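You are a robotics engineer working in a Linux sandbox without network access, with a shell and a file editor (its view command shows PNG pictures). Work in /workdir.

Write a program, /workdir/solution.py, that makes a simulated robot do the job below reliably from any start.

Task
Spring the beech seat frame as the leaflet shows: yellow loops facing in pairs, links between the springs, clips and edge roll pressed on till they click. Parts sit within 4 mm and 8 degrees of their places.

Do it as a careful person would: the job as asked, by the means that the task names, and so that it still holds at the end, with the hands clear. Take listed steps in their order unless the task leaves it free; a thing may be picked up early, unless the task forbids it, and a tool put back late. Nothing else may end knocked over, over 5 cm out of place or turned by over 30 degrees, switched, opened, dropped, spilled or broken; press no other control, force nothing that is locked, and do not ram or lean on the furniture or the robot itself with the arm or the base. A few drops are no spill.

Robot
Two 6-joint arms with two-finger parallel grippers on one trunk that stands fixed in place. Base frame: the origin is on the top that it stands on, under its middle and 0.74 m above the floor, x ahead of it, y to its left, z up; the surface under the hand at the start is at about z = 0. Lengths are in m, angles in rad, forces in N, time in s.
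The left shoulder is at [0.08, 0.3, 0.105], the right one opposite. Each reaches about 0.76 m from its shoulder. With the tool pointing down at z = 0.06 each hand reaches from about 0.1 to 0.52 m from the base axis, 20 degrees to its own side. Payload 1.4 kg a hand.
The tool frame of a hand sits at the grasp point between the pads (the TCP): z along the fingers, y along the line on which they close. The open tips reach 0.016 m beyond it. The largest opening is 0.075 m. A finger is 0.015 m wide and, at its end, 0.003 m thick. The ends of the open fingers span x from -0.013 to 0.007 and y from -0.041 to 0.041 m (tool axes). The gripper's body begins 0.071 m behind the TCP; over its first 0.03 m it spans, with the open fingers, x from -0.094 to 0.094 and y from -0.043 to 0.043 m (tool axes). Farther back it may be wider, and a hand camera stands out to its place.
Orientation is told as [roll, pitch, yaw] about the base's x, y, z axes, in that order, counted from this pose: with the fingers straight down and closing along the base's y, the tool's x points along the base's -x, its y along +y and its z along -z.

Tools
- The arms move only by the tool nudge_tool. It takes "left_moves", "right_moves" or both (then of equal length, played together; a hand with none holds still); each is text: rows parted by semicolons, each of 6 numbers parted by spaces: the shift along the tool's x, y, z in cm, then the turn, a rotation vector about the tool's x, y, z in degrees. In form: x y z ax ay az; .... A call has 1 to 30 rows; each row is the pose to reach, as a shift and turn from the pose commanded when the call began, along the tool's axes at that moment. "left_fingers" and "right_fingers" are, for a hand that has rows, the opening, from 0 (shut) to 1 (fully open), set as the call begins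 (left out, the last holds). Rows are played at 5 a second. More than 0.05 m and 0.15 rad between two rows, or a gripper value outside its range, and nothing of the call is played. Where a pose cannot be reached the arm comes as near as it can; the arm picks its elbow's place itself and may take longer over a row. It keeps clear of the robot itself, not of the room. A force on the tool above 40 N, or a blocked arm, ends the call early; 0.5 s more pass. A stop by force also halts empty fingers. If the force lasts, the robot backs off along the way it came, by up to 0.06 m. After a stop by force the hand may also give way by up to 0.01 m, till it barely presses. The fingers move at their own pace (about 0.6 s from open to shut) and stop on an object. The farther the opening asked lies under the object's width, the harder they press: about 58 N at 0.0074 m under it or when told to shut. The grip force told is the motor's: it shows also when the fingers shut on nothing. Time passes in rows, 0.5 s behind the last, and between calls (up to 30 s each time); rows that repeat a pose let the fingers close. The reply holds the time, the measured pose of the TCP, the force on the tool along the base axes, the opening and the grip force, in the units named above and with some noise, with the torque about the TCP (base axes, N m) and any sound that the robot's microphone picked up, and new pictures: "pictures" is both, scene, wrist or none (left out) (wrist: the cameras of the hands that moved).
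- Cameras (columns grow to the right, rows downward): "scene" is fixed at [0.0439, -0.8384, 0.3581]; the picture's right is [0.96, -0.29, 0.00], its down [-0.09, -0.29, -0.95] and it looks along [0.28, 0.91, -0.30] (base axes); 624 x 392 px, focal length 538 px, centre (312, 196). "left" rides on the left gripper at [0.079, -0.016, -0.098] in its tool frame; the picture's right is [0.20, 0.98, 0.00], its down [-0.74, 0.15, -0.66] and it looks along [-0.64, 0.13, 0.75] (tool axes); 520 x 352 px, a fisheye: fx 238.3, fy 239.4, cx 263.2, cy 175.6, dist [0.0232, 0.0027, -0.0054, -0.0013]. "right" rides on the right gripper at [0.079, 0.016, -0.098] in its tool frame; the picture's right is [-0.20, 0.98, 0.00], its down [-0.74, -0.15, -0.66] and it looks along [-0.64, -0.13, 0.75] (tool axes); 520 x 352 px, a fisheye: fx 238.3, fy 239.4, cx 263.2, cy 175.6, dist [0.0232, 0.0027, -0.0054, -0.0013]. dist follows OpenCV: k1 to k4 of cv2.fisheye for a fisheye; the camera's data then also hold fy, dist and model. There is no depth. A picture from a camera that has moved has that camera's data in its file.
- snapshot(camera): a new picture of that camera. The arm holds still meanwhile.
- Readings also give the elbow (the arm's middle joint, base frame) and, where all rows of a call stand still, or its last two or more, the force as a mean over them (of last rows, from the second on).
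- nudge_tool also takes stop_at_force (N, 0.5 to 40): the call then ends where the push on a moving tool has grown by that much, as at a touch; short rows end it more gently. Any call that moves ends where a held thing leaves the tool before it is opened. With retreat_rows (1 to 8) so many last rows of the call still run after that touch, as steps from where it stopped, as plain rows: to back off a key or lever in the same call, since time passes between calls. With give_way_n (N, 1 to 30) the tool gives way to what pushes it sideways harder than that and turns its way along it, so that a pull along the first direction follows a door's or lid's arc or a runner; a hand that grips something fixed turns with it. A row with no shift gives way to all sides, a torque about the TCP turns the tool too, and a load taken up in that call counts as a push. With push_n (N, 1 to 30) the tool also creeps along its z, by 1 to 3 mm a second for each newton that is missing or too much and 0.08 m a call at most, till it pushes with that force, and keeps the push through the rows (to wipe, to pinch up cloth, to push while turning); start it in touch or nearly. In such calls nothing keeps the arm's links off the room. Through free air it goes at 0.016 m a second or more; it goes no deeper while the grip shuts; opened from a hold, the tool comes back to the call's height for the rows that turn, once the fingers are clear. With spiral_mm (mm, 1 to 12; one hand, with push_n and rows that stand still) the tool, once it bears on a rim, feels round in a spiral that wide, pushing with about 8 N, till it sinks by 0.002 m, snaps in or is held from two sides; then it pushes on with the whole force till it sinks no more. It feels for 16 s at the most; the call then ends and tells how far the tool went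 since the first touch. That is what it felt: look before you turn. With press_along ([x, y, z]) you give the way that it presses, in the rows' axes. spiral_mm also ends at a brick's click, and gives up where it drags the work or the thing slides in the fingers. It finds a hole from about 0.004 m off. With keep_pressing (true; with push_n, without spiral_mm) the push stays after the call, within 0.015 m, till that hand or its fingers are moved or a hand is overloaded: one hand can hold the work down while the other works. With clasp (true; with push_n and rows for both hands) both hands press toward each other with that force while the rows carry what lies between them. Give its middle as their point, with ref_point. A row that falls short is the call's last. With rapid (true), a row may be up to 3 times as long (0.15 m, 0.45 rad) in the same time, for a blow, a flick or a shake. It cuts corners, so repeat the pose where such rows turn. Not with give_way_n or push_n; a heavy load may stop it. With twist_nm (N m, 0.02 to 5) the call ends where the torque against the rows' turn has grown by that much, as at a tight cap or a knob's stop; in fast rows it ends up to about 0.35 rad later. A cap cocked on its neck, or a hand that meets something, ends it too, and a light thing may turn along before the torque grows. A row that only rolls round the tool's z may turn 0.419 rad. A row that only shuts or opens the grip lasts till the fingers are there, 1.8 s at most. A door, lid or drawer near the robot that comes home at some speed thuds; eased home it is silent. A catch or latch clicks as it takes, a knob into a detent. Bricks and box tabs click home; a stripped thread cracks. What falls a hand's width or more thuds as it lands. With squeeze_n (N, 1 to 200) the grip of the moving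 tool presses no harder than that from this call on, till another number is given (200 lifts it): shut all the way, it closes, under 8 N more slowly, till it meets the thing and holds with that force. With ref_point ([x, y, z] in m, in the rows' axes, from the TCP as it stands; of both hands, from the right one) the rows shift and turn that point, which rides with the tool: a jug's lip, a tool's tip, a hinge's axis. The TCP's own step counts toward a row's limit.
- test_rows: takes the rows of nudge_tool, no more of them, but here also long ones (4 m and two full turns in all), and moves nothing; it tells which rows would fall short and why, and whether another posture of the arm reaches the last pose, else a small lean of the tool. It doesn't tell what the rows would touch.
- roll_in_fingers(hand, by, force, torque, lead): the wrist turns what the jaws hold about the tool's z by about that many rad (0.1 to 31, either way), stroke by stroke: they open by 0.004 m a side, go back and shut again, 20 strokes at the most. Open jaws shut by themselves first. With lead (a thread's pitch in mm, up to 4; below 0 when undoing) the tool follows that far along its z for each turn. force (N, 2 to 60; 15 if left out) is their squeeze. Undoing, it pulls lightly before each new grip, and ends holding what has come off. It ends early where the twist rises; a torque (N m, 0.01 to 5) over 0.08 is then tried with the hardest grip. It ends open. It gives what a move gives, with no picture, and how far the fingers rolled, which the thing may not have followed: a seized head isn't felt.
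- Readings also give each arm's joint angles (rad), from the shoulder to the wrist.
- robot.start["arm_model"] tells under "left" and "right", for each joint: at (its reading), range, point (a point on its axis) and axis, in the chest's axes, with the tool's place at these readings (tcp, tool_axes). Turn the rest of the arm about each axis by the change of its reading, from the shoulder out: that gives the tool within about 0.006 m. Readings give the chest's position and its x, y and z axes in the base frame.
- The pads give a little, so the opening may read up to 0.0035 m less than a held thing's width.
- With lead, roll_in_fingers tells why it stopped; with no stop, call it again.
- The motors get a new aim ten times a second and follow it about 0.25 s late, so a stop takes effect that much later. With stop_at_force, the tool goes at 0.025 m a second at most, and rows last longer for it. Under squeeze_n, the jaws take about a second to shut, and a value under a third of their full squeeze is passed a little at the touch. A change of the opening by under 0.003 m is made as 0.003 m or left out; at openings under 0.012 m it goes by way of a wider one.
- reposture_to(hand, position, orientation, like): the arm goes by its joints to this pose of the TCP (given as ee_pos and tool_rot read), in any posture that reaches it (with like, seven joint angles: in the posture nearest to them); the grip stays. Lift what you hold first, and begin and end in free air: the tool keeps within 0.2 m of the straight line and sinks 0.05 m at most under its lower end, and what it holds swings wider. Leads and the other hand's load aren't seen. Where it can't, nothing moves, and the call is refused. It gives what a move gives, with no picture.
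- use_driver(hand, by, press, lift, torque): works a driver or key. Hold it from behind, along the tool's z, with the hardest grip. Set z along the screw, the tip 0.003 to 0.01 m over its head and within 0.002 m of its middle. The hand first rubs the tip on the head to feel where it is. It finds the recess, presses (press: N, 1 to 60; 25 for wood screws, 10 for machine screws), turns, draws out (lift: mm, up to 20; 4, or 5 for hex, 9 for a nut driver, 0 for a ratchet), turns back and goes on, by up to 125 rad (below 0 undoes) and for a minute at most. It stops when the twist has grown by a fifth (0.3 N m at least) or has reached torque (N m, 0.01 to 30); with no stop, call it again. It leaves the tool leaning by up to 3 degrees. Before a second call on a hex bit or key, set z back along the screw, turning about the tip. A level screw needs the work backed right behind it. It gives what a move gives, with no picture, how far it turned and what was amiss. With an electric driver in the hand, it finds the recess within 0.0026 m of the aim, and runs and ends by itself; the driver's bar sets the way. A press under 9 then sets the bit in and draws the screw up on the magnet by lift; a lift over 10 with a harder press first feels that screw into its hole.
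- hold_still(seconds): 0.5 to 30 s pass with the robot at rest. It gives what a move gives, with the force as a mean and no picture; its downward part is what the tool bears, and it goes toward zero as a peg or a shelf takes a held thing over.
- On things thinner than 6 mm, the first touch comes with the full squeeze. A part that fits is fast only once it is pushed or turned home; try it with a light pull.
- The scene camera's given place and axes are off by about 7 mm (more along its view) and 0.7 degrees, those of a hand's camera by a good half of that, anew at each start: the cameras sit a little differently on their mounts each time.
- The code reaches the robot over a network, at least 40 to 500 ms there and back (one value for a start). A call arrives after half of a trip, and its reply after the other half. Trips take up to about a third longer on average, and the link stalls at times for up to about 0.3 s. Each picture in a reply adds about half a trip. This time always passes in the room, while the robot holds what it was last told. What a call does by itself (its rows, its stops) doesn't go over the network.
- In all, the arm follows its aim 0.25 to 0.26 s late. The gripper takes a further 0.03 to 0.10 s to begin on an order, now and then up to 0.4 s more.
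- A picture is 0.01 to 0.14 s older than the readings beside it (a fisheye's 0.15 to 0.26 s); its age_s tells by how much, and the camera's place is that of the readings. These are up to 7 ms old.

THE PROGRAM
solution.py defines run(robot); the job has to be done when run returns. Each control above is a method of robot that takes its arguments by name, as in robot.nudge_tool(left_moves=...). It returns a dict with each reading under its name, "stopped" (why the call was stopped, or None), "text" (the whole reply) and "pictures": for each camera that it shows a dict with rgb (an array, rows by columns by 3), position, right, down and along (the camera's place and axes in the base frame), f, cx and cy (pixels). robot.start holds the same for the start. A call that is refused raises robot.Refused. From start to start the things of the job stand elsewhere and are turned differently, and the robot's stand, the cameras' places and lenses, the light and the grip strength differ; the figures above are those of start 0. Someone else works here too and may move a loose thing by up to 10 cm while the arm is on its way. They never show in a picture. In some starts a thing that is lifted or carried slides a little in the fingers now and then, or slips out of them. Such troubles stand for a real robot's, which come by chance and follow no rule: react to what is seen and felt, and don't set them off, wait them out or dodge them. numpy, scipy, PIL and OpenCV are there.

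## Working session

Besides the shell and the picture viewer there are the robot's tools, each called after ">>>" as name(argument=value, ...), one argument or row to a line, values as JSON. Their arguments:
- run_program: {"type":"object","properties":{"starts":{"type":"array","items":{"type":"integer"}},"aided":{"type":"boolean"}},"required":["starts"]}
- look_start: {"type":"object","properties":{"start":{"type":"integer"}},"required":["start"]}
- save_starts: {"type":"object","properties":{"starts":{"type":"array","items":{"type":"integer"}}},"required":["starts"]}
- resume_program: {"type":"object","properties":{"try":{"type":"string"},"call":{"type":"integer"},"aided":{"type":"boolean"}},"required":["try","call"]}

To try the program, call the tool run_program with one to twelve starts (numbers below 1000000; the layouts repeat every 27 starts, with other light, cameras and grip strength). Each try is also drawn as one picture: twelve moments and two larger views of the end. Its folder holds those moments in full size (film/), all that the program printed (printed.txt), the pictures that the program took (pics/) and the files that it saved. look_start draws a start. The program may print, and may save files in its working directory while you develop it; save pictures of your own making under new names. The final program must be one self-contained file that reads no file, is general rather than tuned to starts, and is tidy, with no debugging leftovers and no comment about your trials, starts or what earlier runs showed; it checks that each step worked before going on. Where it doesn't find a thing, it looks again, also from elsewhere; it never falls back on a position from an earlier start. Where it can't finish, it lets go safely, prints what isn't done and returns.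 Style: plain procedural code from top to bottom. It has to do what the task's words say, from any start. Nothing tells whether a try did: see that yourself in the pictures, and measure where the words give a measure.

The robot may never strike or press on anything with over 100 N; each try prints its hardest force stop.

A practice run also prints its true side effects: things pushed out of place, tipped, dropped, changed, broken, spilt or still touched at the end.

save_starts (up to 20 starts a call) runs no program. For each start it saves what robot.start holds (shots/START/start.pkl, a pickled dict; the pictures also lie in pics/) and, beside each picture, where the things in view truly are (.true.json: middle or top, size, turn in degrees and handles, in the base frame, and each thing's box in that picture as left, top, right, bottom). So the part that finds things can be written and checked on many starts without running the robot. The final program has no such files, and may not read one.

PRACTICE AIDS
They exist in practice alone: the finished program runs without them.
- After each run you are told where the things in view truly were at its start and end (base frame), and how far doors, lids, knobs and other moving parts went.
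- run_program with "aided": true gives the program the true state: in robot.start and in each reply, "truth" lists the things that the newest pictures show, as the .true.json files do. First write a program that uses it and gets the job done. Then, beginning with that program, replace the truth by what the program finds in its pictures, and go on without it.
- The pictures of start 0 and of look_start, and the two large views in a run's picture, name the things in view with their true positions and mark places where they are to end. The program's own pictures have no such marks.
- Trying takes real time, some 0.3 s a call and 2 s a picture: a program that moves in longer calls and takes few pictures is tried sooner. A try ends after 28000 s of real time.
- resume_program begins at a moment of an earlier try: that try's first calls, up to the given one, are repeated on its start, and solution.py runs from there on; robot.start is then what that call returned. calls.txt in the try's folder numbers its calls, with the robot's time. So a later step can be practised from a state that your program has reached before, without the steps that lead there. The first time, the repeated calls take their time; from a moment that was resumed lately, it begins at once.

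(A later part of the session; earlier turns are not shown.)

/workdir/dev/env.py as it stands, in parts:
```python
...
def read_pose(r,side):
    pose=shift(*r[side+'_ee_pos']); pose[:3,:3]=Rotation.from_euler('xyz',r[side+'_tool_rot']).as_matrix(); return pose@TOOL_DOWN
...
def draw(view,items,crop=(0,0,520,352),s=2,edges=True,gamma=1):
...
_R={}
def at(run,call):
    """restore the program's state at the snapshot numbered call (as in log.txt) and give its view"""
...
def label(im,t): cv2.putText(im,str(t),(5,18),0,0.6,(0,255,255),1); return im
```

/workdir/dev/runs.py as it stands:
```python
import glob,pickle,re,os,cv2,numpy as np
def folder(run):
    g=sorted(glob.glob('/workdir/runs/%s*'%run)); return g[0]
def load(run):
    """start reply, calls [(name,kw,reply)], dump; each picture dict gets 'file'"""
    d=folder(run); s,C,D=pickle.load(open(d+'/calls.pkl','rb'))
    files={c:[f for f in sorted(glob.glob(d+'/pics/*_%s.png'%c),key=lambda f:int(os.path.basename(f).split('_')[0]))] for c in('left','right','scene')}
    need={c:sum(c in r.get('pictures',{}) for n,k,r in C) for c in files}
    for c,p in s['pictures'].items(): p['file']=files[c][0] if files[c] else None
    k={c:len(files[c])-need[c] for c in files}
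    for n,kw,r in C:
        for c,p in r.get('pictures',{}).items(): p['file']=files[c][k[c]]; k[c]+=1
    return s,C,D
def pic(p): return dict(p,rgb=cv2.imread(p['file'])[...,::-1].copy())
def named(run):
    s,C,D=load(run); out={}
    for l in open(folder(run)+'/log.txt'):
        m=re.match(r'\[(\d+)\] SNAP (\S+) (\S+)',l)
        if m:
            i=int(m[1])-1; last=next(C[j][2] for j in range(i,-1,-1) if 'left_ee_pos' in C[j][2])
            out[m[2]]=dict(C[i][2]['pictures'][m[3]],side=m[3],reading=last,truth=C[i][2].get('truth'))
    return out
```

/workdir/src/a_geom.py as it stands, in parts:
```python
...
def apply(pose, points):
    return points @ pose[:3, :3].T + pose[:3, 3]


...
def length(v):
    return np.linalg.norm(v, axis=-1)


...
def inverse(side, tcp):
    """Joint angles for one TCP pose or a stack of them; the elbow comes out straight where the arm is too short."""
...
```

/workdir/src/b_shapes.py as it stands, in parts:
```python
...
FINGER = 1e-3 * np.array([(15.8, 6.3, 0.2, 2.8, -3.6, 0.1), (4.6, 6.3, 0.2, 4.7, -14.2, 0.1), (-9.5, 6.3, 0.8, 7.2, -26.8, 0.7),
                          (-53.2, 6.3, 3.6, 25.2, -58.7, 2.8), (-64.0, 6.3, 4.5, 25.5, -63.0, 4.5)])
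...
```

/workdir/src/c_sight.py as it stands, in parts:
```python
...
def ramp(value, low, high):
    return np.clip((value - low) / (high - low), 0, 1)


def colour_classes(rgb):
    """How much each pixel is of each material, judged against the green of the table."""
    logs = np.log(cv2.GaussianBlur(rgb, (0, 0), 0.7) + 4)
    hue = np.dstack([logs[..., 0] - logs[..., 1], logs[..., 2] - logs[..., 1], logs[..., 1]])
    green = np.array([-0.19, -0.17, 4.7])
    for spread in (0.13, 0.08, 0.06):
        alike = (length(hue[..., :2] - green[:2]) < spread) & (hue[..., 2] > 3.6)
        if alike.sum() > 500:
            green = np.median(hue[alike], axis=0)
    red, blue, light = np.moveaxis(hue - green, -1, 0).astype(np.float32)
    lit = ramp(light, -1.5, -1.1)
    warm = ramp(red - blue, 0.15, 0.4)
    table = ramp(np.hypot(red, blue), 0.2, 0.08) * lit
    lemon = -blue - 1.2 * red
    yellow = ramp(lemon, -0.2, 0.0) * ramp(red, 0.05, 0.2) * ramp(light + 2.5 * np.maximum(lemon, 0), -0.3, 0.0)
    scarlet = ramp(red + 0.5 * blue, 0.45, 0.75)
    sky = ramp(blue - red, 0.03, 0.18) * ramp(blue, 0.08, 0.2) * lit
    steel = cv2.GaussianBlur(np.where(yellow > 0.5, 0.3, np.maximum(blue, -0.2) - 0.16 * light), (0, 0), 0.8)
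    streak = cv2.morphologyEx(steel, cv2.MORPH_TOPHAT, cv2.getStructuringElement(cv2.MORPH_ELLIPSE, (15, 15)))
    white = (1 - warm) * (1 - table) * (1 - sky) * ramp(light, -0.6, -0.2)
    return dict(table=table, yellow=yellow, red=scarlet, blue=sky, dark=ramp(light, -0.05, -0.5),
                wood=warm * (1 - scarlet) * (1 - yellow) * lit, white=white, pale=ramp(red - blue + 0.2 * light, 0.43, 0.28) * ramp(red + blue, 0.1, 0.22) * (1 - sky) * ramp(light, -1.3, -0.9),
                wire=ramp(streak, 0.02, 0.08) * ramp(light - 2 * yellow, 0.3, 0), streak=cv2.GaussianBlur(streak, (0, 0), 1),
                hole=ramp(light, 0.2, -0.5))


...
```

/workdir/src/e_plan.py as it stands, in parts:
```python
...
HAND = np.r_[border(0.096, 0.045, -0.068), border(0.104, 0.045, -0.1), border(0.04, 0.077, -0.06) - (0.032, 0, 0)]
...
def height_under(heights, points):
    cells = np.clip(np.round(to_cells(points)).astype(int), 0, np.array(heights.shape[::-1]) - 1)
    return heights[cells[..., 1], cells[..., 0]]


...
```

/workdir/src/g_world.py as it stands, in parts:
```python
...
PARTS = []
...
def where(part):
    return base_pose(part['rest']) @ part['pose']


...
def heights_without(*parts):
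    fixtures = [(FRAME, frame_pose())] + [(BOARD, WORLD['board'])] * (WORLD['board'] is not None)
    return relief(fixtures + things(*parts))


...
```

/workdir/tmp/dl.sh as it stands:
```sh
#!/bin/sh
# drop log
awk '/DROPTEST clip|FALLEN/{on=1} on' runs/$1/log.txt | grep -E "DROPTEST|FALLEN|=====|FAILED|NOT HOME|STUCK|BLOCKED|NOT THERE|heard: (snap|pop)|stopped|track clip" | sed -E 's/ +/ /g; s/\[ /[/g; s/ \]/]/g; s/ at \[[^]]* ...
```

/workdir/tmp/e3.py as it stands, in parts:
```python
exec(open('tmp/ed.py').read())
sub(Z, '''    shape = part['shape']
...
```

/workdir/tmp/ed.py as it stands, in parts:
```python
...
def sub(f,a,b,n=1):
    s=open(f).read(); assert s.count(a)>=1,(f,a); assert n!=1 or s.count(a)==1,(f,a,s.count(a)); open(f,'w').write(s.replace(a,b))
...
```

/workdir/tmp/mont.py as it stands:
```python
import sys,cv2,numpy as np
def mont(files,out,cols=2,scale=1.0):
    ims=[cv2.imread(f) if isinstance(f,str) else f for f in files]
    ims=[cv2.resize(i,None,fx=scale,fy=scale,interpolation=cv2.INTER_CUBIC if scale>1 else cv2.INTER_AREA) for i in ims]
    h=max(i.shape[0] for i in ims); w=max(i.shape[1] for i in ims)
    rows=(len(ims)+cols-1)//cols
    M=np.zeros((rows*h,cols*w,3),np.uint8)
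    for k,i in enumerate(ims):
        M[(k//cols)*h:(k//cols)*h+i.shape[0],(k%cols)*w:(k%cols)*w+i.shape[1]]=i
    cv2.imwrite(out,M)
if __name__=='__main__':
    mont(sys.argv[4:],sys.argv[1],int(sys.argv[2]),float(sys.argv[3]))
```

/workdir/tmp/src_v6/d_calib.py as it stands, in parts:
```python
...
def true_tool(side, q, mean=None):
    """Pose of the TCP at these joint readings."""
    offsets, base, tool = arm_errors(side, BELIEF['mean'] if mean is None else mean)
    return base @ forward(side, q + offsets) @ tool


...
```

```bash
cd /workdir && python3 - <<'E'
exec(open('tmp/ed.py').read())
s=open(C).read()
s=re.sub(r"white=white, pale=.*\n", "white=white,\n", s)
s=s.replace("    white = (1 - warm) * (1 - table) * (1 - sky) * ramp(light, -0.6, -0.2)\n","    white = ramp(red - blue + 0.15 * light, 0.42, 0.17) * ramp(red + blue, 0.1, 0.22) * (1 - sky) * ramp(light, -1.1, -0.7)\n")
open(C,'w').write(s)
E
grep -n "white" src/c_sight.py | cut -c1-150; for s in 3 9; do W=90 sh tmp/dl.sh 031_start$s | grep -v "FALLEN clip 0\.[0-9]* 0\.[0-4]" | grep -v -E "GRIP FAILED|PLACING FAILED" | head -62; echo; done
```

```text
28:    white = ramp(red - blue + 0.15 * light, 0.42, 0.17) * ramp(red + blue, 0.1, 0.22) * (1 - sky) * ramp(light, -1.1, -0.7)
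30:                wood=warm * (1 - scarlet) * (1 - yellow) * lit, white=white,
[176] DROPTEST clip [0.1976 -0.2706 0.0646]
[190] FALLEN clip 0.57 0.63 [0.2512 -0.2437 0.0079] [0. 1. 0.] -0.61
[190] right 43.8 False 0.032 lean -75 [0.251 -0.244 -0.479] [-0.093 0.1103] 
[192] track clip 0.77 44 3
[210] FALLEN clip 0.91 0.67 [0.1969 -0.2669 0.0279] [0. 1. 0.] -0.07
[210] right 19.3 False 0.032 lean -80 [0.197 -0.267 -0.057] [-0.093 0.1103] 
[212] track clip 0.54 28 5
[220] FALLEN clip 0.92 0.64 [0.1961 -0.2645 0.0279] [0. 1. 0.] -1.84
[220] right 28.7 False 0.032 lean -60 [0.196 -0.265 -1.405] [-0.093 0.1103] 
[222] track clip 0.37 18 1
[228] FALLEN clip 0.88 0.51 [0.1966 -0.2672 0.0279] [0. 1. 0.] -0.07
[266] right 2.9 True 0.016 lean -35 [0.159 -0.359 2.758] [0.031 -0.1103] 
[279] ['heard: snap'] None
[282] right 2.8 True 0.016 lean -35 [0.179 -0.316 2.764] [-0.031 -0.1103] 
[299] ['heard: snap'] None
[302] right 3.1 True 0.032 lean -30 [0.143 -0.4 2.766] [0.093 0.1103] 
[312] DROPTEST clip [0.1465 -0.3997 0.0878]
[324] FALLEN clip 0.81 0.85 [0.1452 -0.3992 0.02] [0. 0. 1.] 2.76
[330] FALLEN clip 0.64 0.74 [0.197 -0.2674 0.0279] [0. 1. 0.] -0.07
[330] right 23.3 False 0.032 lean -75 [0.197 -0.267 -0.056] [-0.093 0.1103] 
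[332] track clip 0.55 28 3
[340] FALLEN clip 0.91 0.73 [0.1968 -0.2663 0.0279] [0. 1. 0.] -0.07
[340] right 23.4 False 0.032 lean -70 [0.197 -0.266 -0.051] [-0.093 0.1103] 
[342] track clip 0.67 34 1
[359] FALLEN clip 0.67 0.59 [0.1698 -0.3459 0.0279] [0. 1. 0.] 2.92
[359] right 11.2 True 0.032 lean 40 [0.17 -0.346 2.106] [-0.093 0.1103] 
[361] track clip 0.54 28 3
[374] FALLEN clip 0.82 0.5 [0.1696 -0.3461 0.0279] [0. 1. 0.] 2.92
[405] right 2.4 True 0.032 lean 30 [0.232 -0.335 2.764] [-0.031 0.1103] 
[418] ['heard: snap'] None
[421] right 2.1 True 0.016 lean -30 [0.145 -0.399 2.756] [-0.093 -0.1103] 
[426] track clip 1.0 53 3
[439] ['heard: snap'] None
[442] right 1.5 True 0.032 lean 20 [0.196 -0.419 2.762] [0.031 0.1103] 
[461] ['heard: snap'] None
[464] right 1.1 True 0.032 lean 15 [0.214 -0.381 2.759] [0.093 0.1103] 
[473] DROPTEST clip [0.2193 -0.3829 0.0977]
[485] FALLEN clip 0.9 0.92 [0.2816 -0.4021 0.012] [0. 0. -1.] 2.82
[516] right 27.8 False 0.032 lean 0 [0.282 -0.402 0.] [-0.093 0.1103] 
[520] track clip 0.89 50 1
[537] FALLEN clip 0.76 0.81 [0.1413 -0.4182 0.032] [0. 0. -1.] 2.68
[543] FALLEN clip 0.85 0.7 [0.1696 -0.3459 0.0279] [0. 1. 0.] 2.91
[543] right 30.8 False 0.032 lean 0 [0.141 -0.418 0.] [-0.093 0.1103] 
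[545] track clip 0.89 50 2
[563] FALLEN clip 0.8 0.8 [0.1764 -0.4153 0.032] [0. 0. -1.] 2.79
[563] right 15.2 False 0.032 lean 40 [0.17 -0.346 2.101] [-0.093 0.1103] 
[566] track clip 0.53 27 2
[573] FALLEN clip 0.6 0.61 [0.1737 -0.3494 0.02] [0. 0. 1.] 1.18
[573] right 26.6 False 0.032 lean 0 [0.176 -0.415 0.] [-0.093 0.1103] 
[575] track clip 0.89 50 2
[594] FALLEN clip 0.87 0.77 [0.239 -0.3549 0.032] [0. 0. -1.] 2.88
[594] right 33.0 False 0.032 lean 0 [0.239 -0.355 0.] [-0.093 0.1103] 
[596] track clip 0.95 53 2
[612] FALLEN clip 0.8 0.78 [0.2267 -0.3704 0.032] [0. 0. -1.] 0.39
[612] right 27.5 False 0.032 lean 0 [0.227 -0.37 0.] [-0.093 0.1103] 
[614] track clip 0.93 52 1
[631] FALLEN clip 0.88 0.84 [0.1849 -0.4304 0.032] [0. 0. -1.] 2.12
[631] right 18.1 False 0.032 lean 45 [0.185 -0.43 0.] [-0.093 0.1103] 
[633] track clip 0.91 49 1
[634] BLOCKED [-9.2 0.9 10.1 2.8 -2.1 15.9]
[635] right 22.2 False 0.032 lean 40 [0.186 -0.43 0.] [-0.093 0.1103] 
[637] track clip 0.98 53 0

[143] DROPTEST clip [0.3288 -0.5065 0.088]
[157] FALLEN clip 0.78 0.86 [0.3822 -0.5501 0.012] [0. 0. -1.] 2.23
[157] right 35.6 False 0.032 lean 0 [0.382 -0.55 0.] [0.093 -0.1103] 
[159] track clip 0.92 49 0
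[175] FALLEN clip 0.88 0.91 [0.3029 -0.4861 0.032] [0. 0. -1.] 1.19
[175] right 0.4 True 0.016 lean 15 [0.263 -0.626 -0.472] [0.031 -0.1103] 
[186] ['heard: snap'] None
[189] right 36.4 False 0.032 lean 0 [0.303 -0.486 0.] [0.093 -0.1103] 
[193] track clip 0.74 39 1
[211] FALLEN clip 0.89 0.86 [0.3278 -0.5281 0.032] [0. 0. -1.] 2.71
[211] right 27.1 False 0.032 lean 40 [0.328 -0.528 0.] [0.093 -0.1103] 
[214] track clip 1.0 51 2
[230] FALLEN clip 0.86 0.86 [0.261 -0.6347 0.0279] [0. 1. 0.] 1.75
[230] right 17.0 False 0.032 lean -90 [0.261 -0.635 1.338] [0.093 -0.1103] 
[232] track clip 0.49 25 3
[239] FALLEN clip 0.83 0.86 [0.2609 -0.6343 0.0279] [0. 1. 0.] 1.76
[239] right 16.9 False 0.032 lean -90 [0.261 -0.634 1.346] [0.093 -0.1103] 
[241] track clip 0.49 25 2
[248] FALLEN clip 0.85 0.87 [0.2609 -0.6337 0.0279] [0. 1. 0.] 1.77
[248] right 16.9 False 0.032 lean -90 [0.261 -0.634 1.353] [0.093 -0.1103] 
[250] track clip 0.54 28 1
[257] FALLEN clip 0.83 0.85 [0.2606 -0.6343 0.0279] [0. 1. 0.] 1.74
[257] right 17.1 False 0.032 lean 80 [0.261 -0.634 1.336] [0.093 -0.1103] 
[259] track clip 0.83 44 2
[277] FALLEN clip 0.74 0.8 [0.2748 -0.6226 0.0279] [0. 1. 0.] -1.12
[277] right 7.5 True 0.032 lean 40 [0.275 -0.623 -0.872] [0.093 -0.1103] 
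[279] track clip 0.52 25 3
[287] FALLEN clip 0.81 0.83 [0.2755 -0.6234 0.0279] [0. 1. 0.] -1.09
[287] right 7.7 True 0.032 lean 40 [0.275 -0.623 -0.848] [0.093 -0.1103] 
[290] track clip 0.62 30 3
[291] BLOCKED [-10.7 -1.7 7. 10.9 -30.2 -12.1]
[292] right 7.6 True 0.032 lean -40 [0.274 -0.622 -0.879] [0.093 -0.1103] 
[295] track clip 0.73 43 3
[307] ['stops so far: 1', 'stopped in row 4 (right hand): the arm was blocked (hand on som
[311] NOT HOME
[311] right 0.7 True 0.016 lean 20 [0.478 -0.084 -3.044] [0.093 -0.1103] 
[319] ['heard: snap', 'stops so far: 1'] None
[322] right 0.4 True 0.016 lean 15 [0.284 -0.585 -0.47] [-0.031 -0.1103] 
[335] ['heard: snap', 'stops so far: 1'] None
[338] right 0.4 True 0.016 lean 15 [0.308 -0.543 -0.464] [-0.093 -0.1103] 
[346] DROPTEST clip [0.3091 -0.5451 0.0933]
[360] FALLEN clip 0.83 0.73 [0.2534 -0.5016 0.0279] [0. 1. 0.] 2.94
[360] right 16.3 False 0.032 lean -60 [0.253 -0.502 2.118] [0.093 0.1103] 
[362] track clip 0.32 18 3
[368] FALLEN clip 0.57 0.79 [0.2538 -0.5008 0.0279] [0. 1. 0.] 3.02
[368] right 0.6 True 0.032 lean -0 [0.278 -0.477 -0.466] [0.031 0.1103] 
[382] ['heard: snap', 'stops so far: 1'] None
[385] right 10.2 False 0.032 lean 45 [0.254 -0.501 2.161] [0.093 0.1103] 
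[389] track clip 0.69 33 2
[390] BLOCKED [-12.9 1.4 11.5 -15. -32.9 -6.8]
[391] right 16.3 False 0.032 lean -55 [0.252 -0.502 2.097] [0.093 0.1103] 
[394] track clip 0.35 20 3
[400] FALLEN clip 0.66 0.73 [0.2528 -0.5029 0.0279] [0. 1. 0.] 2.89
[400] right 16.3 False 0.032 lean -55 [0.253 -0.503 2.088] [0.093 0.1103] 
[402] track clip 0.31 18 2
[408] FALLEN clip 0.55 0.82 [0.2526 -0.5015 0.0279] [0. 1. 0.] 2.85
[408] right 16.2 False 0.032 lean -55 [0.253 -0.502 2.066] [0.093 0.1103] 
[410] track clip 0.32 18 3
[416] FALLEN clip 0.56 0.74 [0.253 -0.5034 0.0279] [0. 1. 0.] 2.94
[416] right 16.2 False 0.032 lean -55 [0.253 -0.503 2.115] [0.093 0.1103] 
[418] track clip 0.29 17 1
[424] FALLEN clip 0.68 0.76 [0.2527 -0.5014 0.0279] [0. 1. 0.] 2.84
```

```bash
cd /workdir && cat > tmp/f8.py <<'E'
exec(open('/workdir/dev/env.py').read())
log=lambda *a:None
ims=[]
dense=np.concatenate([np.c_[np.linspace(f,b,8),np.full(8,sd*(0.023+y)),np.full(8,z)] for z in np.linspace(.0158,-.064,21) for f,o,b,h in [[np.interp(-z,-FINGER[:,0],FINGER[:,k]) for k in(1,3,4,5)]] for sd in(-1,1) for y in (h,)])
for r,c,blk in (('9',290,1),('9',389,1),('3',633,1),('3',637,0),('9',214,0),('9',295,0)):
    v=at('031_start'+r,c); s,Cc,Dd=_R['031_start'+r]; side=v['side']
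    p=min([p for p in PARTS if p.get('fallen') and p['rest']=='table'],key=lambda p:length(where(p)[:3,3]-v['tool'][:3,3]))
    T=true_tool(side,inverse(side,read_pose(Cc[c][2],side))); H=heights_without(p); P=where(p)
    def cl(pts):
        w=apply(T,pts); d=w[:,2]-height_under(H,w); k=d.argmin(); return '%.1f at %s over %.0f'%(d[k]*1e3,(pts[k]*1e3).round(),height_under(H,w)[k]*1e3)
    print(r,c,blk,'lean x %.0f'%np.degrees(np.arcsin(T[2,0])),'tip z %.1f'%(apply(T,np.array([.0014,0,.0155]))[2]*1e3),'| hand',cl(HAND),'| finger',cl(dense), Cc[c][2][side+'_force'])
    ims.append(label(draw(v,[],s=.8),'%s %d'%(r,c)))
mont(ims,'tmp/m.png',3,1)
E
python3 tmp/f8.py
```

```text
9 290 1 lean x 52 tip z 40.5 | hand 15.6 at [-96.  37. -68.] over 0 | finger 2.0 at [-26. -24.  -8.] over 32 [-0.3, 7.5, 3.3]
9 389 1 lean x 47 tip z 45.5 | hand 7.0 at [-96. -33. -68.] over 25 | finger 21.8 at [-52.  25. -44.] over 25 [-4.2, 3.4, 12.8]
3 633 1 lean x 45 tip z 38.0 | hand 19.6 at [-80.  45. -68.] over 20 | finger 14.0 at [ -4. -23.  16.] over 20 [3.6, -0.9, 9.0]
3 637 0 lean x 40 tip z 28.3 | hand 19.3 at [-72.  69. -60.] over 20 | finger 4.8 at [-4. 23. 16.] over 20 [-0.5, -0.7, 1.4]
9 214 0 lean x 40 tip z 31.7 | hand 7.3 at [-96.  37. -68.] over 25 | finger 8.0 at [-4. 23. 16.] over 20 [0.5, -1.3, 2.7]
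9 295 0 lean x -50 tip z 28.7 | hand 10.4 at [ 96. -37. -68.] over 0 | finger 4.7 at [  6. -23.  16.] over 20 [-0.8, 1.5, -0.3]
```

View /workdir/tmp/m.png

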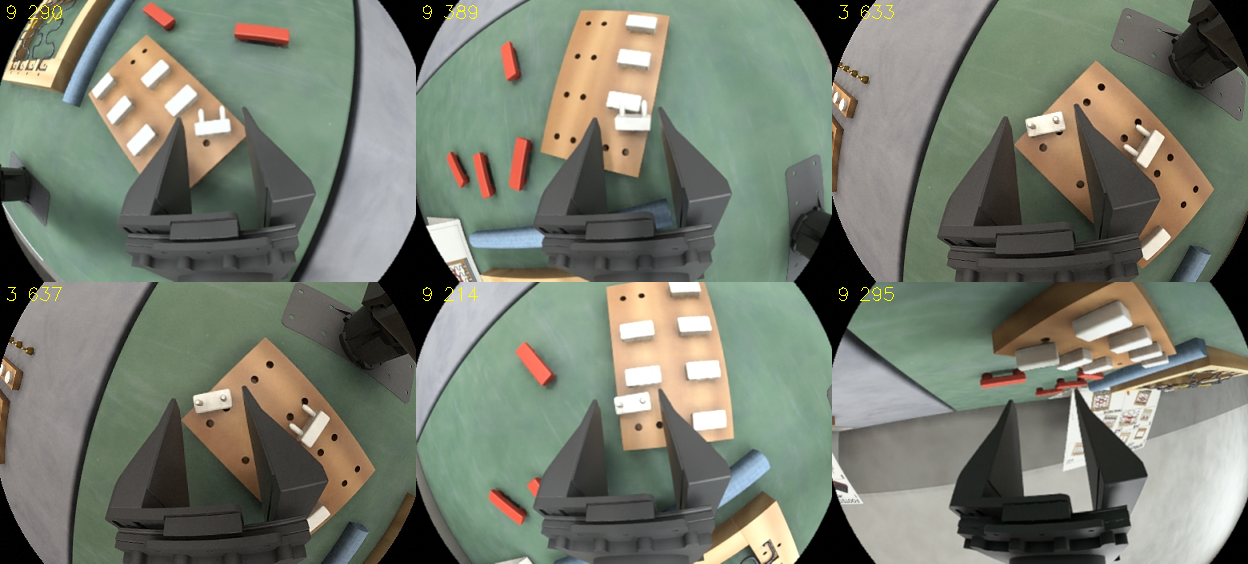

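```bash
cd /workdir && ls && wc -l src/*.py && cat build.sh && ls tmp/src_v6
```

```text
__pycache__
build.sh
dev
pics
runs
shots
solution.py
src
start0
tmp
  119 src/a_geom.py
  145 src/b_shapes.py
  242 src/c_sight.py
   78 src/d_calib.py
  109 src/e_plan.py
  194 src/f_move.py
  358 src/g_world.py
  167 src/h_handle.py
  234 src/z_main.py
 1646 total
#!/bin/sh
# dev build; arguments are extra dev snippets put before the recorder
cd /workdir; cat src/*.py "$@" dev/rec.py > solution.py; python3 -m py_compile solution.py
a_geom.py
b_shapes.py
c_sight.py
d_calib.py
e_plan.py
f_move.py
g_world.py
h_handle.py
z_main.py
```

```bash
cd /workdir && cat src/a_geom.py src/b_shapes.py
```

```text
from itertools import islice, product

import cv2
import numpy as np
from scipy.optimize import linear_sum_assignment
from scipy.spatial.transform import Rotation

# ---------------------------------------------------------------- poses

SIDES = ('left', 'right')
UP = np.array([0.0, 0.0, 1.0])


def shift(x=0.0, y=0.0, z=0.0):
    pose = np.eye(4)
    pose[:3, 3] = x, y, z
    return pose


def turn(axis, angle):
    """Rotation about axis 0, 1 or 2."""
    pose = np.eye(4)
    i, j = (axis + 1) % 3, (axis + 2) % 3
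    pose[i, i] = pose[j, j] = np.cos(angle)
    pose[j, i] = np.sin(angle)
    pose[i, j] = -pose[j, i]
    return pose


def flat(x, y, yaw, z=0.0):
    return shift(x, y, z) @ turn(2, yaw)


def inv(pose):
    out = np.eye(4)
    out[:3, :3] = pose[:3, :3].T
    out[:3, 3] = -pose[:3, :3].T @ pose[:3, 3]
    return out


def from_vector(v):
    """Pose from a shift and a rotation vector."""
    pose = shift(*v[:3])
    pose[:3, :3] = cv2.Rodrigues(np.array(v[3:], float))[0]
    return pose


def to_vector(pose):
    return np.r_[pose[:3, 3], Rotation.from_matrix(pose[:3, :3]).as_rotvec()]


def apply(pose, points):
    return points @ pose[:3, :3].T + pose[:3, 3]


def yaw_of(pose):
    return np.arctan2(pose[1, 0], pose[0, 0])


def wrap(angle, period=2 * np.pi):
    return (angle + period / 2) % period - period / 2


def length(v):
    return np.linalg.norm(v, axis=-1)


def unit(v):
    return v / np.maximum(length(v), 1e-12)[..., None]


# ---------------------------------------------------------------- arm kinematics

MIRROR = {'left': -1, 'right': 1}
BASE = {'left': np.array([0.06, 0.3, 0.105]), 'right': np.array([0.06, -0.3, 0.105])}
JOINT_LOW = np.array([-2.583, -1.536, 0.035, -1.536, 0.035, -2.059])
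JOINT_HIGH = np.array([3.019, 2.059, 3.054, 1.536, 3.107, 2.059])
UPPER_ARM, FOREARM, ELBOW_BEND = 0.264, np.hypot(0.245, 0.06), np.arctan2(0.06, 0.245)
WRIST_TO_TCP = np.array([0.044, 0.0, 0.166])
TOOL_DOWN = np.diag([-1.0, 1.0, -1.0, 1.0])


def chain(side, q):
    """Point and axis of each joint, and the pose of the TCP."""
    m = MIRROR[side]
    steps = ((BASE[side], 2, m, q[0]), ((0.02, 0, 0), 1, 1, q[1]), ((0, 0, UPPER_ARM), 1, 1, q[2]),
             ((-0.06, 0, 0.245), 1, 1, q[3]), ((0, 0, 0.074), 0, m, q[4] - np.pi / 2), ((0, 0, 0), 2, m, q[5]))
    pose, points, axes = np.eye(4), [], []
    for offset, axis, sign, angle in steps:
        pose = pose @ shift(*offset) @ turn(axis, sign * angle)
        points.append(pose[:3, 3])
        axes.append(sign * pose[:3, axis])
    return np.array(points), np.array(axes), pose @ shift(*WRIST_TO_TCP)


def forward(side, q):
    return chain(side, q)[2]


def jacobian(side, q):
    points, axes, tcp = chain(side, q)
    return np.c_[np.cross(axes, tcp[:3, 3] - points), axes].T


def inverse(side, tcp):
    """Joint angles for one TCP pose or a stack of them; the elbow comes out straight where the arm is too short."""
    m = MIRROR[side]
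    x, y, z = np.moveaxis(tcp[..., :3, 3] - tcp[..., :3, :3] @ WRIST_TO_TCP - BASE[side], -1, 0)
    heading = np.arctan2(y, x)
    cos, sin = np.cos(heading)[..., None], np.sin(heading)[..., None]
    radial, across = cos * tcp[..., 0, :3] + sin * tcp[..., 1, :3], cos * tcp[..., 1, :3] - sin * tcp[..., 0, :3]
    pitch = np.arctan2(radial[..., 2], tcp[..., 2, 2]) % (2 * np.pi)
    out, up = np.hypot(x, y) - 0.02 - 0.074 * np.sin(pitch), z - 0.074 * np.cos(pitch)
    bend = np.arccos(np.clip((out ** 2 + up ** 2 - UPPER_ARM ** 2 - FOREARM ** 2) / (2 * UPPER_ARM * FOREARM), -1, 1))
    shoulder = np.arctan2(out, up) - np.arctan2(FOREARM * np.sin(bend), UPPER_ARM + FOREARM * np.cos(bend))
    elbow = bend + ELBOW_BEND
    return np.stack([m * heading, shoulder, elbow, pitch - shoulder - elbow,
                     np.pi / 2 - m * np.arcsin(np.clip(across[..., 2], -1, 1)),
                     m * np.arctan2(across[..., 0], across[..., 1])], axis=-1)


# ---------------------------------------------------------------- shapes (m)

WIRE = 0.002
FRAME_TOP, POCKET_FLOOR, BOARD_TOP = 0.032, 0.0275, 0.020
POCKETS = (-0.093, -0.031, 0.031, 0.093)
SPRING_END, PEG_X, PEG_Y = 0.11025, 0.110, -0.146


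def box(x0, x1, y0, y1, z0, z1):
    return np.array([(x, y, z) for x in (x0, x1) for y in (y0, y1) for z in (z0, z1)])


def ring(x, y, z, radius):
    angles = np.arange(20) * np.pi / 10
    return np.c_[x + radius * np.cos(angles), y + radius * np.sin(angles), np.full(20, z)]


def rounded_box(x, y, z0, z1, radius):
    ball = np.concatenate([ring(0, 0, radius * np.sin(a), radius * np.cos(a))[::2] for a in np.linspace(-1.5, 1.5, 7)])
    core = box(radius - x, x - radius, radius - y, y - radius, z0 + radius, z1 - radius)
    return (core[:, None] + ball).reshape(-1, 3)


def border(x, y, z, count=24, middle=0.0):
    """Points round a rectangle of half sizes x and y."""
    corners = np.array([(-x, -y), (x, -y), (x, y), (-x, y), (-x, -y)]) + (0, middle)
    arc = np.r_[0, np.cumsum(length(np.diff(corners, axis=0)))]
    stops = (np.arange(count) + 0.5) * arc[-1] / count
    return np.c_[np.interp(stops, arc, corners[:, 0]), np.interp(stops, arc, corners[:, 1]), np.full(count, z)]


# A shape is made of convex 'pieces' or of a bent 'line', and may bear 'details' of other colours. Its 'marks' tell which colour shows where,
# 'key' is the point by whose colour it is first noticed, and 'period' the turn after which it looks the same.
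# 'grips' lists the hand's level pose on it, the width held and a penalty; 'tips' is how low the fingers reach on it.

def frame_shape():
    """Origin on the table in the middle of the opening, x along the pocket rails, the pegs at -y."""
    pieces = [box(s * 0.132, s * 0.160, -0.160, 0.140, 0, FRAME_TOP) for s in (-1, 1)]
    lands = np.r_[-0.16, np.add.outer(POCKETS, (-0.0235, 0.0235)).ravel(), 0.16].reshape(-1, 2)
    holes = []
    for s, outer in ((-1, 0.160), (1, 0.140)):
        pieces += [box(-0.16, 0.16, s * 0.09, s * outer, 0, POCKET_FLOOR),
                   box(-0.16, 0.16, s * 0.1138, s * outer, 0, FRAME_TOP)]
        pieces += [box(x0, x1, s * 0.09, s * 0.115, 0.02, FRAME_TOP) for x0, x1 in lands]
        holes += [(ring(x, s * (SPRING_END + y), z, 0.0032), 'hole')
                  for x in POCKETS for y, z in ((-0.01, POCKET_FLOOR), (0.01, FRAME_TOP))]
    pieces += [np.r_[ring(x, PEG_Y, FRAME_TOP, 0.004), ring(x, PEG_Y, 0.043, 0.004)] for x in (-PEG_X, PEG_X)]
    marks = dict(wood=np.r_[border(0.152, 0.142, FRAME_TOP, 32, -0.01), border(0.14, 0.098, 0.03, 32)],
                 table=np.r_[border(0.18, 0.17, 0.016, 32, -0.01), border(0.112, 0.07, 0.016)])
    return dict(name='frame', colour='wood', pieces=pieces, details=holes, marks=marks, period=2 * np.pi,
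                key=('wood', (0, 0, FRAME_TOP)), area=0.006, scatter=0.07, tips=0.014,
                grips=[(flat(x, y, np.pi / 2), 0.028, 10 * abs(y + 0.01)) for x in (-0.146, 0.146) for y in (-0.055, -0.01, 0.035)])


def board_shape():
    """The board that holds the clips: origin on the table under its middle, y along it."""
    marks = dict(wood=np.r_[border(0.05, 0.084, BOARD_TOP), border(0.002, 0.08, BOARD_TOP, 8)],
                 table=border(0.069, 0.104, 0.01))
    return dict(name='board', colour='wood', pieces=[box(-0.055, 0.055, -0.09, 0.09, 0, BOARD_TOP)], marks=marks,
                period=np.pi, key=('wood', (0, 0, BOARD_TOP)), area=0.003, scatter=0.03)


def spring_shape():
    """Origin under its middle, y along it, the yellow loop at +x."""
    pitch, radius, arm = 0.0245, 0.01225, 0.0076
    angles = np.linspace(-np.pi / 2, np.pi / 2, 14)
    line = [(-0.018, -SPRING_END)]
    for loop in range(-4, 5):
        side = 1 - 2 * (loop % 2)
        line += [(side * (arm + radius * np.cos(a)), loop * pitch + radius * np.sin(a)) for a in angles]
    line = np.array(line + [(-0.018, SPRING_END)])
    arc = np.r_[0, np.cumsum(length(np.diff(line, axis=0)))]
    x, y = (np.interp(np.linspace(0, arc[-1], 200), arc, column) for column in line.T)
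    line = np.c_[x, y, np.interp(np.abs(y), (0.041, 0.049, 0.0735, 0.086), (0.0186, 0.0168, 0.0059, WIRE))]
    marks = dict(wire=line[::3], yellow=line[96:104], table=line[::11] * (-1, 1, 1) * (0.4, 1, 1))
    grips = [(shift(out * (1 - 2 * (loop % 2)), loop * pitch), 0.0285, abs(loop) + 300 * out) for loop in (0, -1, 1) for out in (0, 0.004)]
    return dict(name='spring', colour='wire', line=line, marks=marks, period=2 * np.pi,
                key=('yellow', (0.016, 0, 0.0186)), area=0.00003, scatter=0.002,
                count=4, grips=grips, tips=0.010, entry=0.0045, clicks=False)


def clip_shape():
    """Origin in the middle of its body's underside, x along it."""
    pins = [np.r_[ring(x, 0, 0.001, 0.0027), ring(x, 0, -0.011, 0.0027), ring(x, 0, -0.014, 0.0012)] for x in (-0.01, 0.01)]
    return dict(name='clip', colour='white', pieces=[rounded_box(0.016, 0.008, 0, 0.012, 0.0018)] + pins, period=np.pi,
                count=8, grips=[(shift(), 0.016, 0), (turn(2, np.pi / 2), 0.032, 0.3)], tips=0.003, entry=0.014, clicks=True)


def link_shape():
    """Origin under its middle, x along it."""
    feet = [np.r_[ring(x, 0, 0.01, 0.008), ring(x, 0, 0.003, 0.008), ring(x, 0, 0, 0.006)] for x in (-0.0226, 0.0226)]
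    marks = dict(red=border(0.028, 0.005, 0.017, 16), table=border(0.042, 0.02, 0.01))
    return dict(name='link', colour='red', pieces=[rounded_box(0.032, 0.009, 0.0088, 0.019, 0.002)] + feet, marks=marks,
                period=np.pi, key=('red', (0, 0, 0.015)), area=0.0004, scatter=0.008,
                count=4, grips=[(shift(), 0.018, 0), (turn(2, np.pi / 2), 0.064, 0.8)], tips=0.0105, entry=0.0088, clicks=False)


def roll_shape():
    """Origin in the middle of its underside, x along it."""
    arc = np.linspace(0, np.pi, 13)
    profile = [(-0.0124, 0), (0.0124, 0), *zip(0.0124 * np.cos(arc), 0.016 + 0.009 * np.sin(arc))]
    marks = dict(blue=np.r_[border(0.148, 0.006, 0.015), [(-0.15, 0, 0.015), (0.15, 0, 0.015)] * 3],
                 table=np.r_[border(0.17, 0.027, 0.012), [(-0.168, 0, 0.012), (0.168, 0, 0.012)] * 3])
    return dict(name='edge roll', colour='blue', pieces=[np.array([(x, y, z) for x in (-0.155, 0.155) for y, z in profile])],
                marks=marks, period=np.pi, key=('blue', (0, 0, 0.015)), area=0.0015, scatter=0.04,
                count=1, grips=[(shift(x), 0.025, 80 * abs(x)) for x in (0, -0.035, 0.035, -0.07, 0.07)], tips=0.005, entry=0.012, clicks=True)


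def tumbled(shape, quarters, sunk=0.0):
    """What shows of a clip or link that has rolled about its length and rests on a level top; 'lie' is its pose there."""
    pieces = [apply(turn(0, quarters * np.pi / 2), corners) for corners in shape['pieces']]
    offset = np.array([0, -pieces[0][:, 1].mean(), -np.concatenate(pieces)[:, 2].min() - sunk])
    return dict(colour=shape['colour'], pieces=[np.maximum(corners + offset, (-1, -1, 0)) for corners in pieces],
                lie=shift(*offset) @ turn(0, quarters * np.pi / 2), middle=pieces[0][:, 2].mean() + offset[2], sunk=sunk)


FINGER = 1e-3 * np.array([(15.8, 6.3, 0.2, 2.8, -3.6, 0.1), (4.6, 6.3, 0.2, 4.7, -14.2, 0.1), (-9.5, 6.3, 0.8, 7.2, -26.8, 0.7),
                          (-53.2, 6.3, 3.6, 25.2, -58.7, 2.8), (-64.0, 6.3, 4.5, 25.5, -63.0, 4.5)])
GRIPPER_BODY = dict(pieces=[box(-0.07, 0.007, -0.075, 0.075, -0.095, -0.0635)])


def finger_shape(width, sections=FINGER):
    """Both fingers in the tool's axes, from their three-cornered sections."""
    slices = [[np.array([(x, side * (width / 2 + y), z) for x, y in ((front, inner), (front, outer), (back, heel))])
               for z, front, inner, outer, back, heel in sections] for side in (-1, 1)]
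    return dict(colour='dark', pieces=[np.r_[a, b] for finger in slices for a, b in zip(finger, finger[1:])])


FRAME, BOARD, SPRING = frame_shape(), board_shape(), spring_shape()
CLIP, LINK, ROLL = clip_shape(), link_shape(), roll_shape()

CLIP['lies'] = [tumbled(CLIP, quarters) for quarters in range(3)] + [tumbled(CLIP, 0, 0.014)]
LINK['lies'] = [tumbled(LINK, quarters) for quarters in range(3)]

SLOTS = [shift(x, y, BOARD_TOP) for x in (-0.028, 0.028) for y in (-0.069, -0.023, 0.023, 0.069)]

# The leaflet's steps: which kind of part goes to which poses on the frame.
STEPS = [(SPRING, [flat(x, 0, 0, POCKET_FLOOR) for x in POCKETS[::2]]),
         (SPRING, [flat(x, 0, np.pi, POCKET_FLOOR) for x in POCKETS[1::2]]),
         (CLIP, [flat(x, y, np.pi / 2, FRAME_TOP) for x in POCKETS for y in (-SPRING_END, SPRING_END)]),
         (LINK, [shift(x, 0, 0.0393) for x in (-0.062, 0.062)]),
         (LINK, [shift(0, y, 0.0393) for y in (-0.0245, 0.0245)]),
         (ROLL, [shift(0, PEG_Y, FRAME_TOP)])]
```

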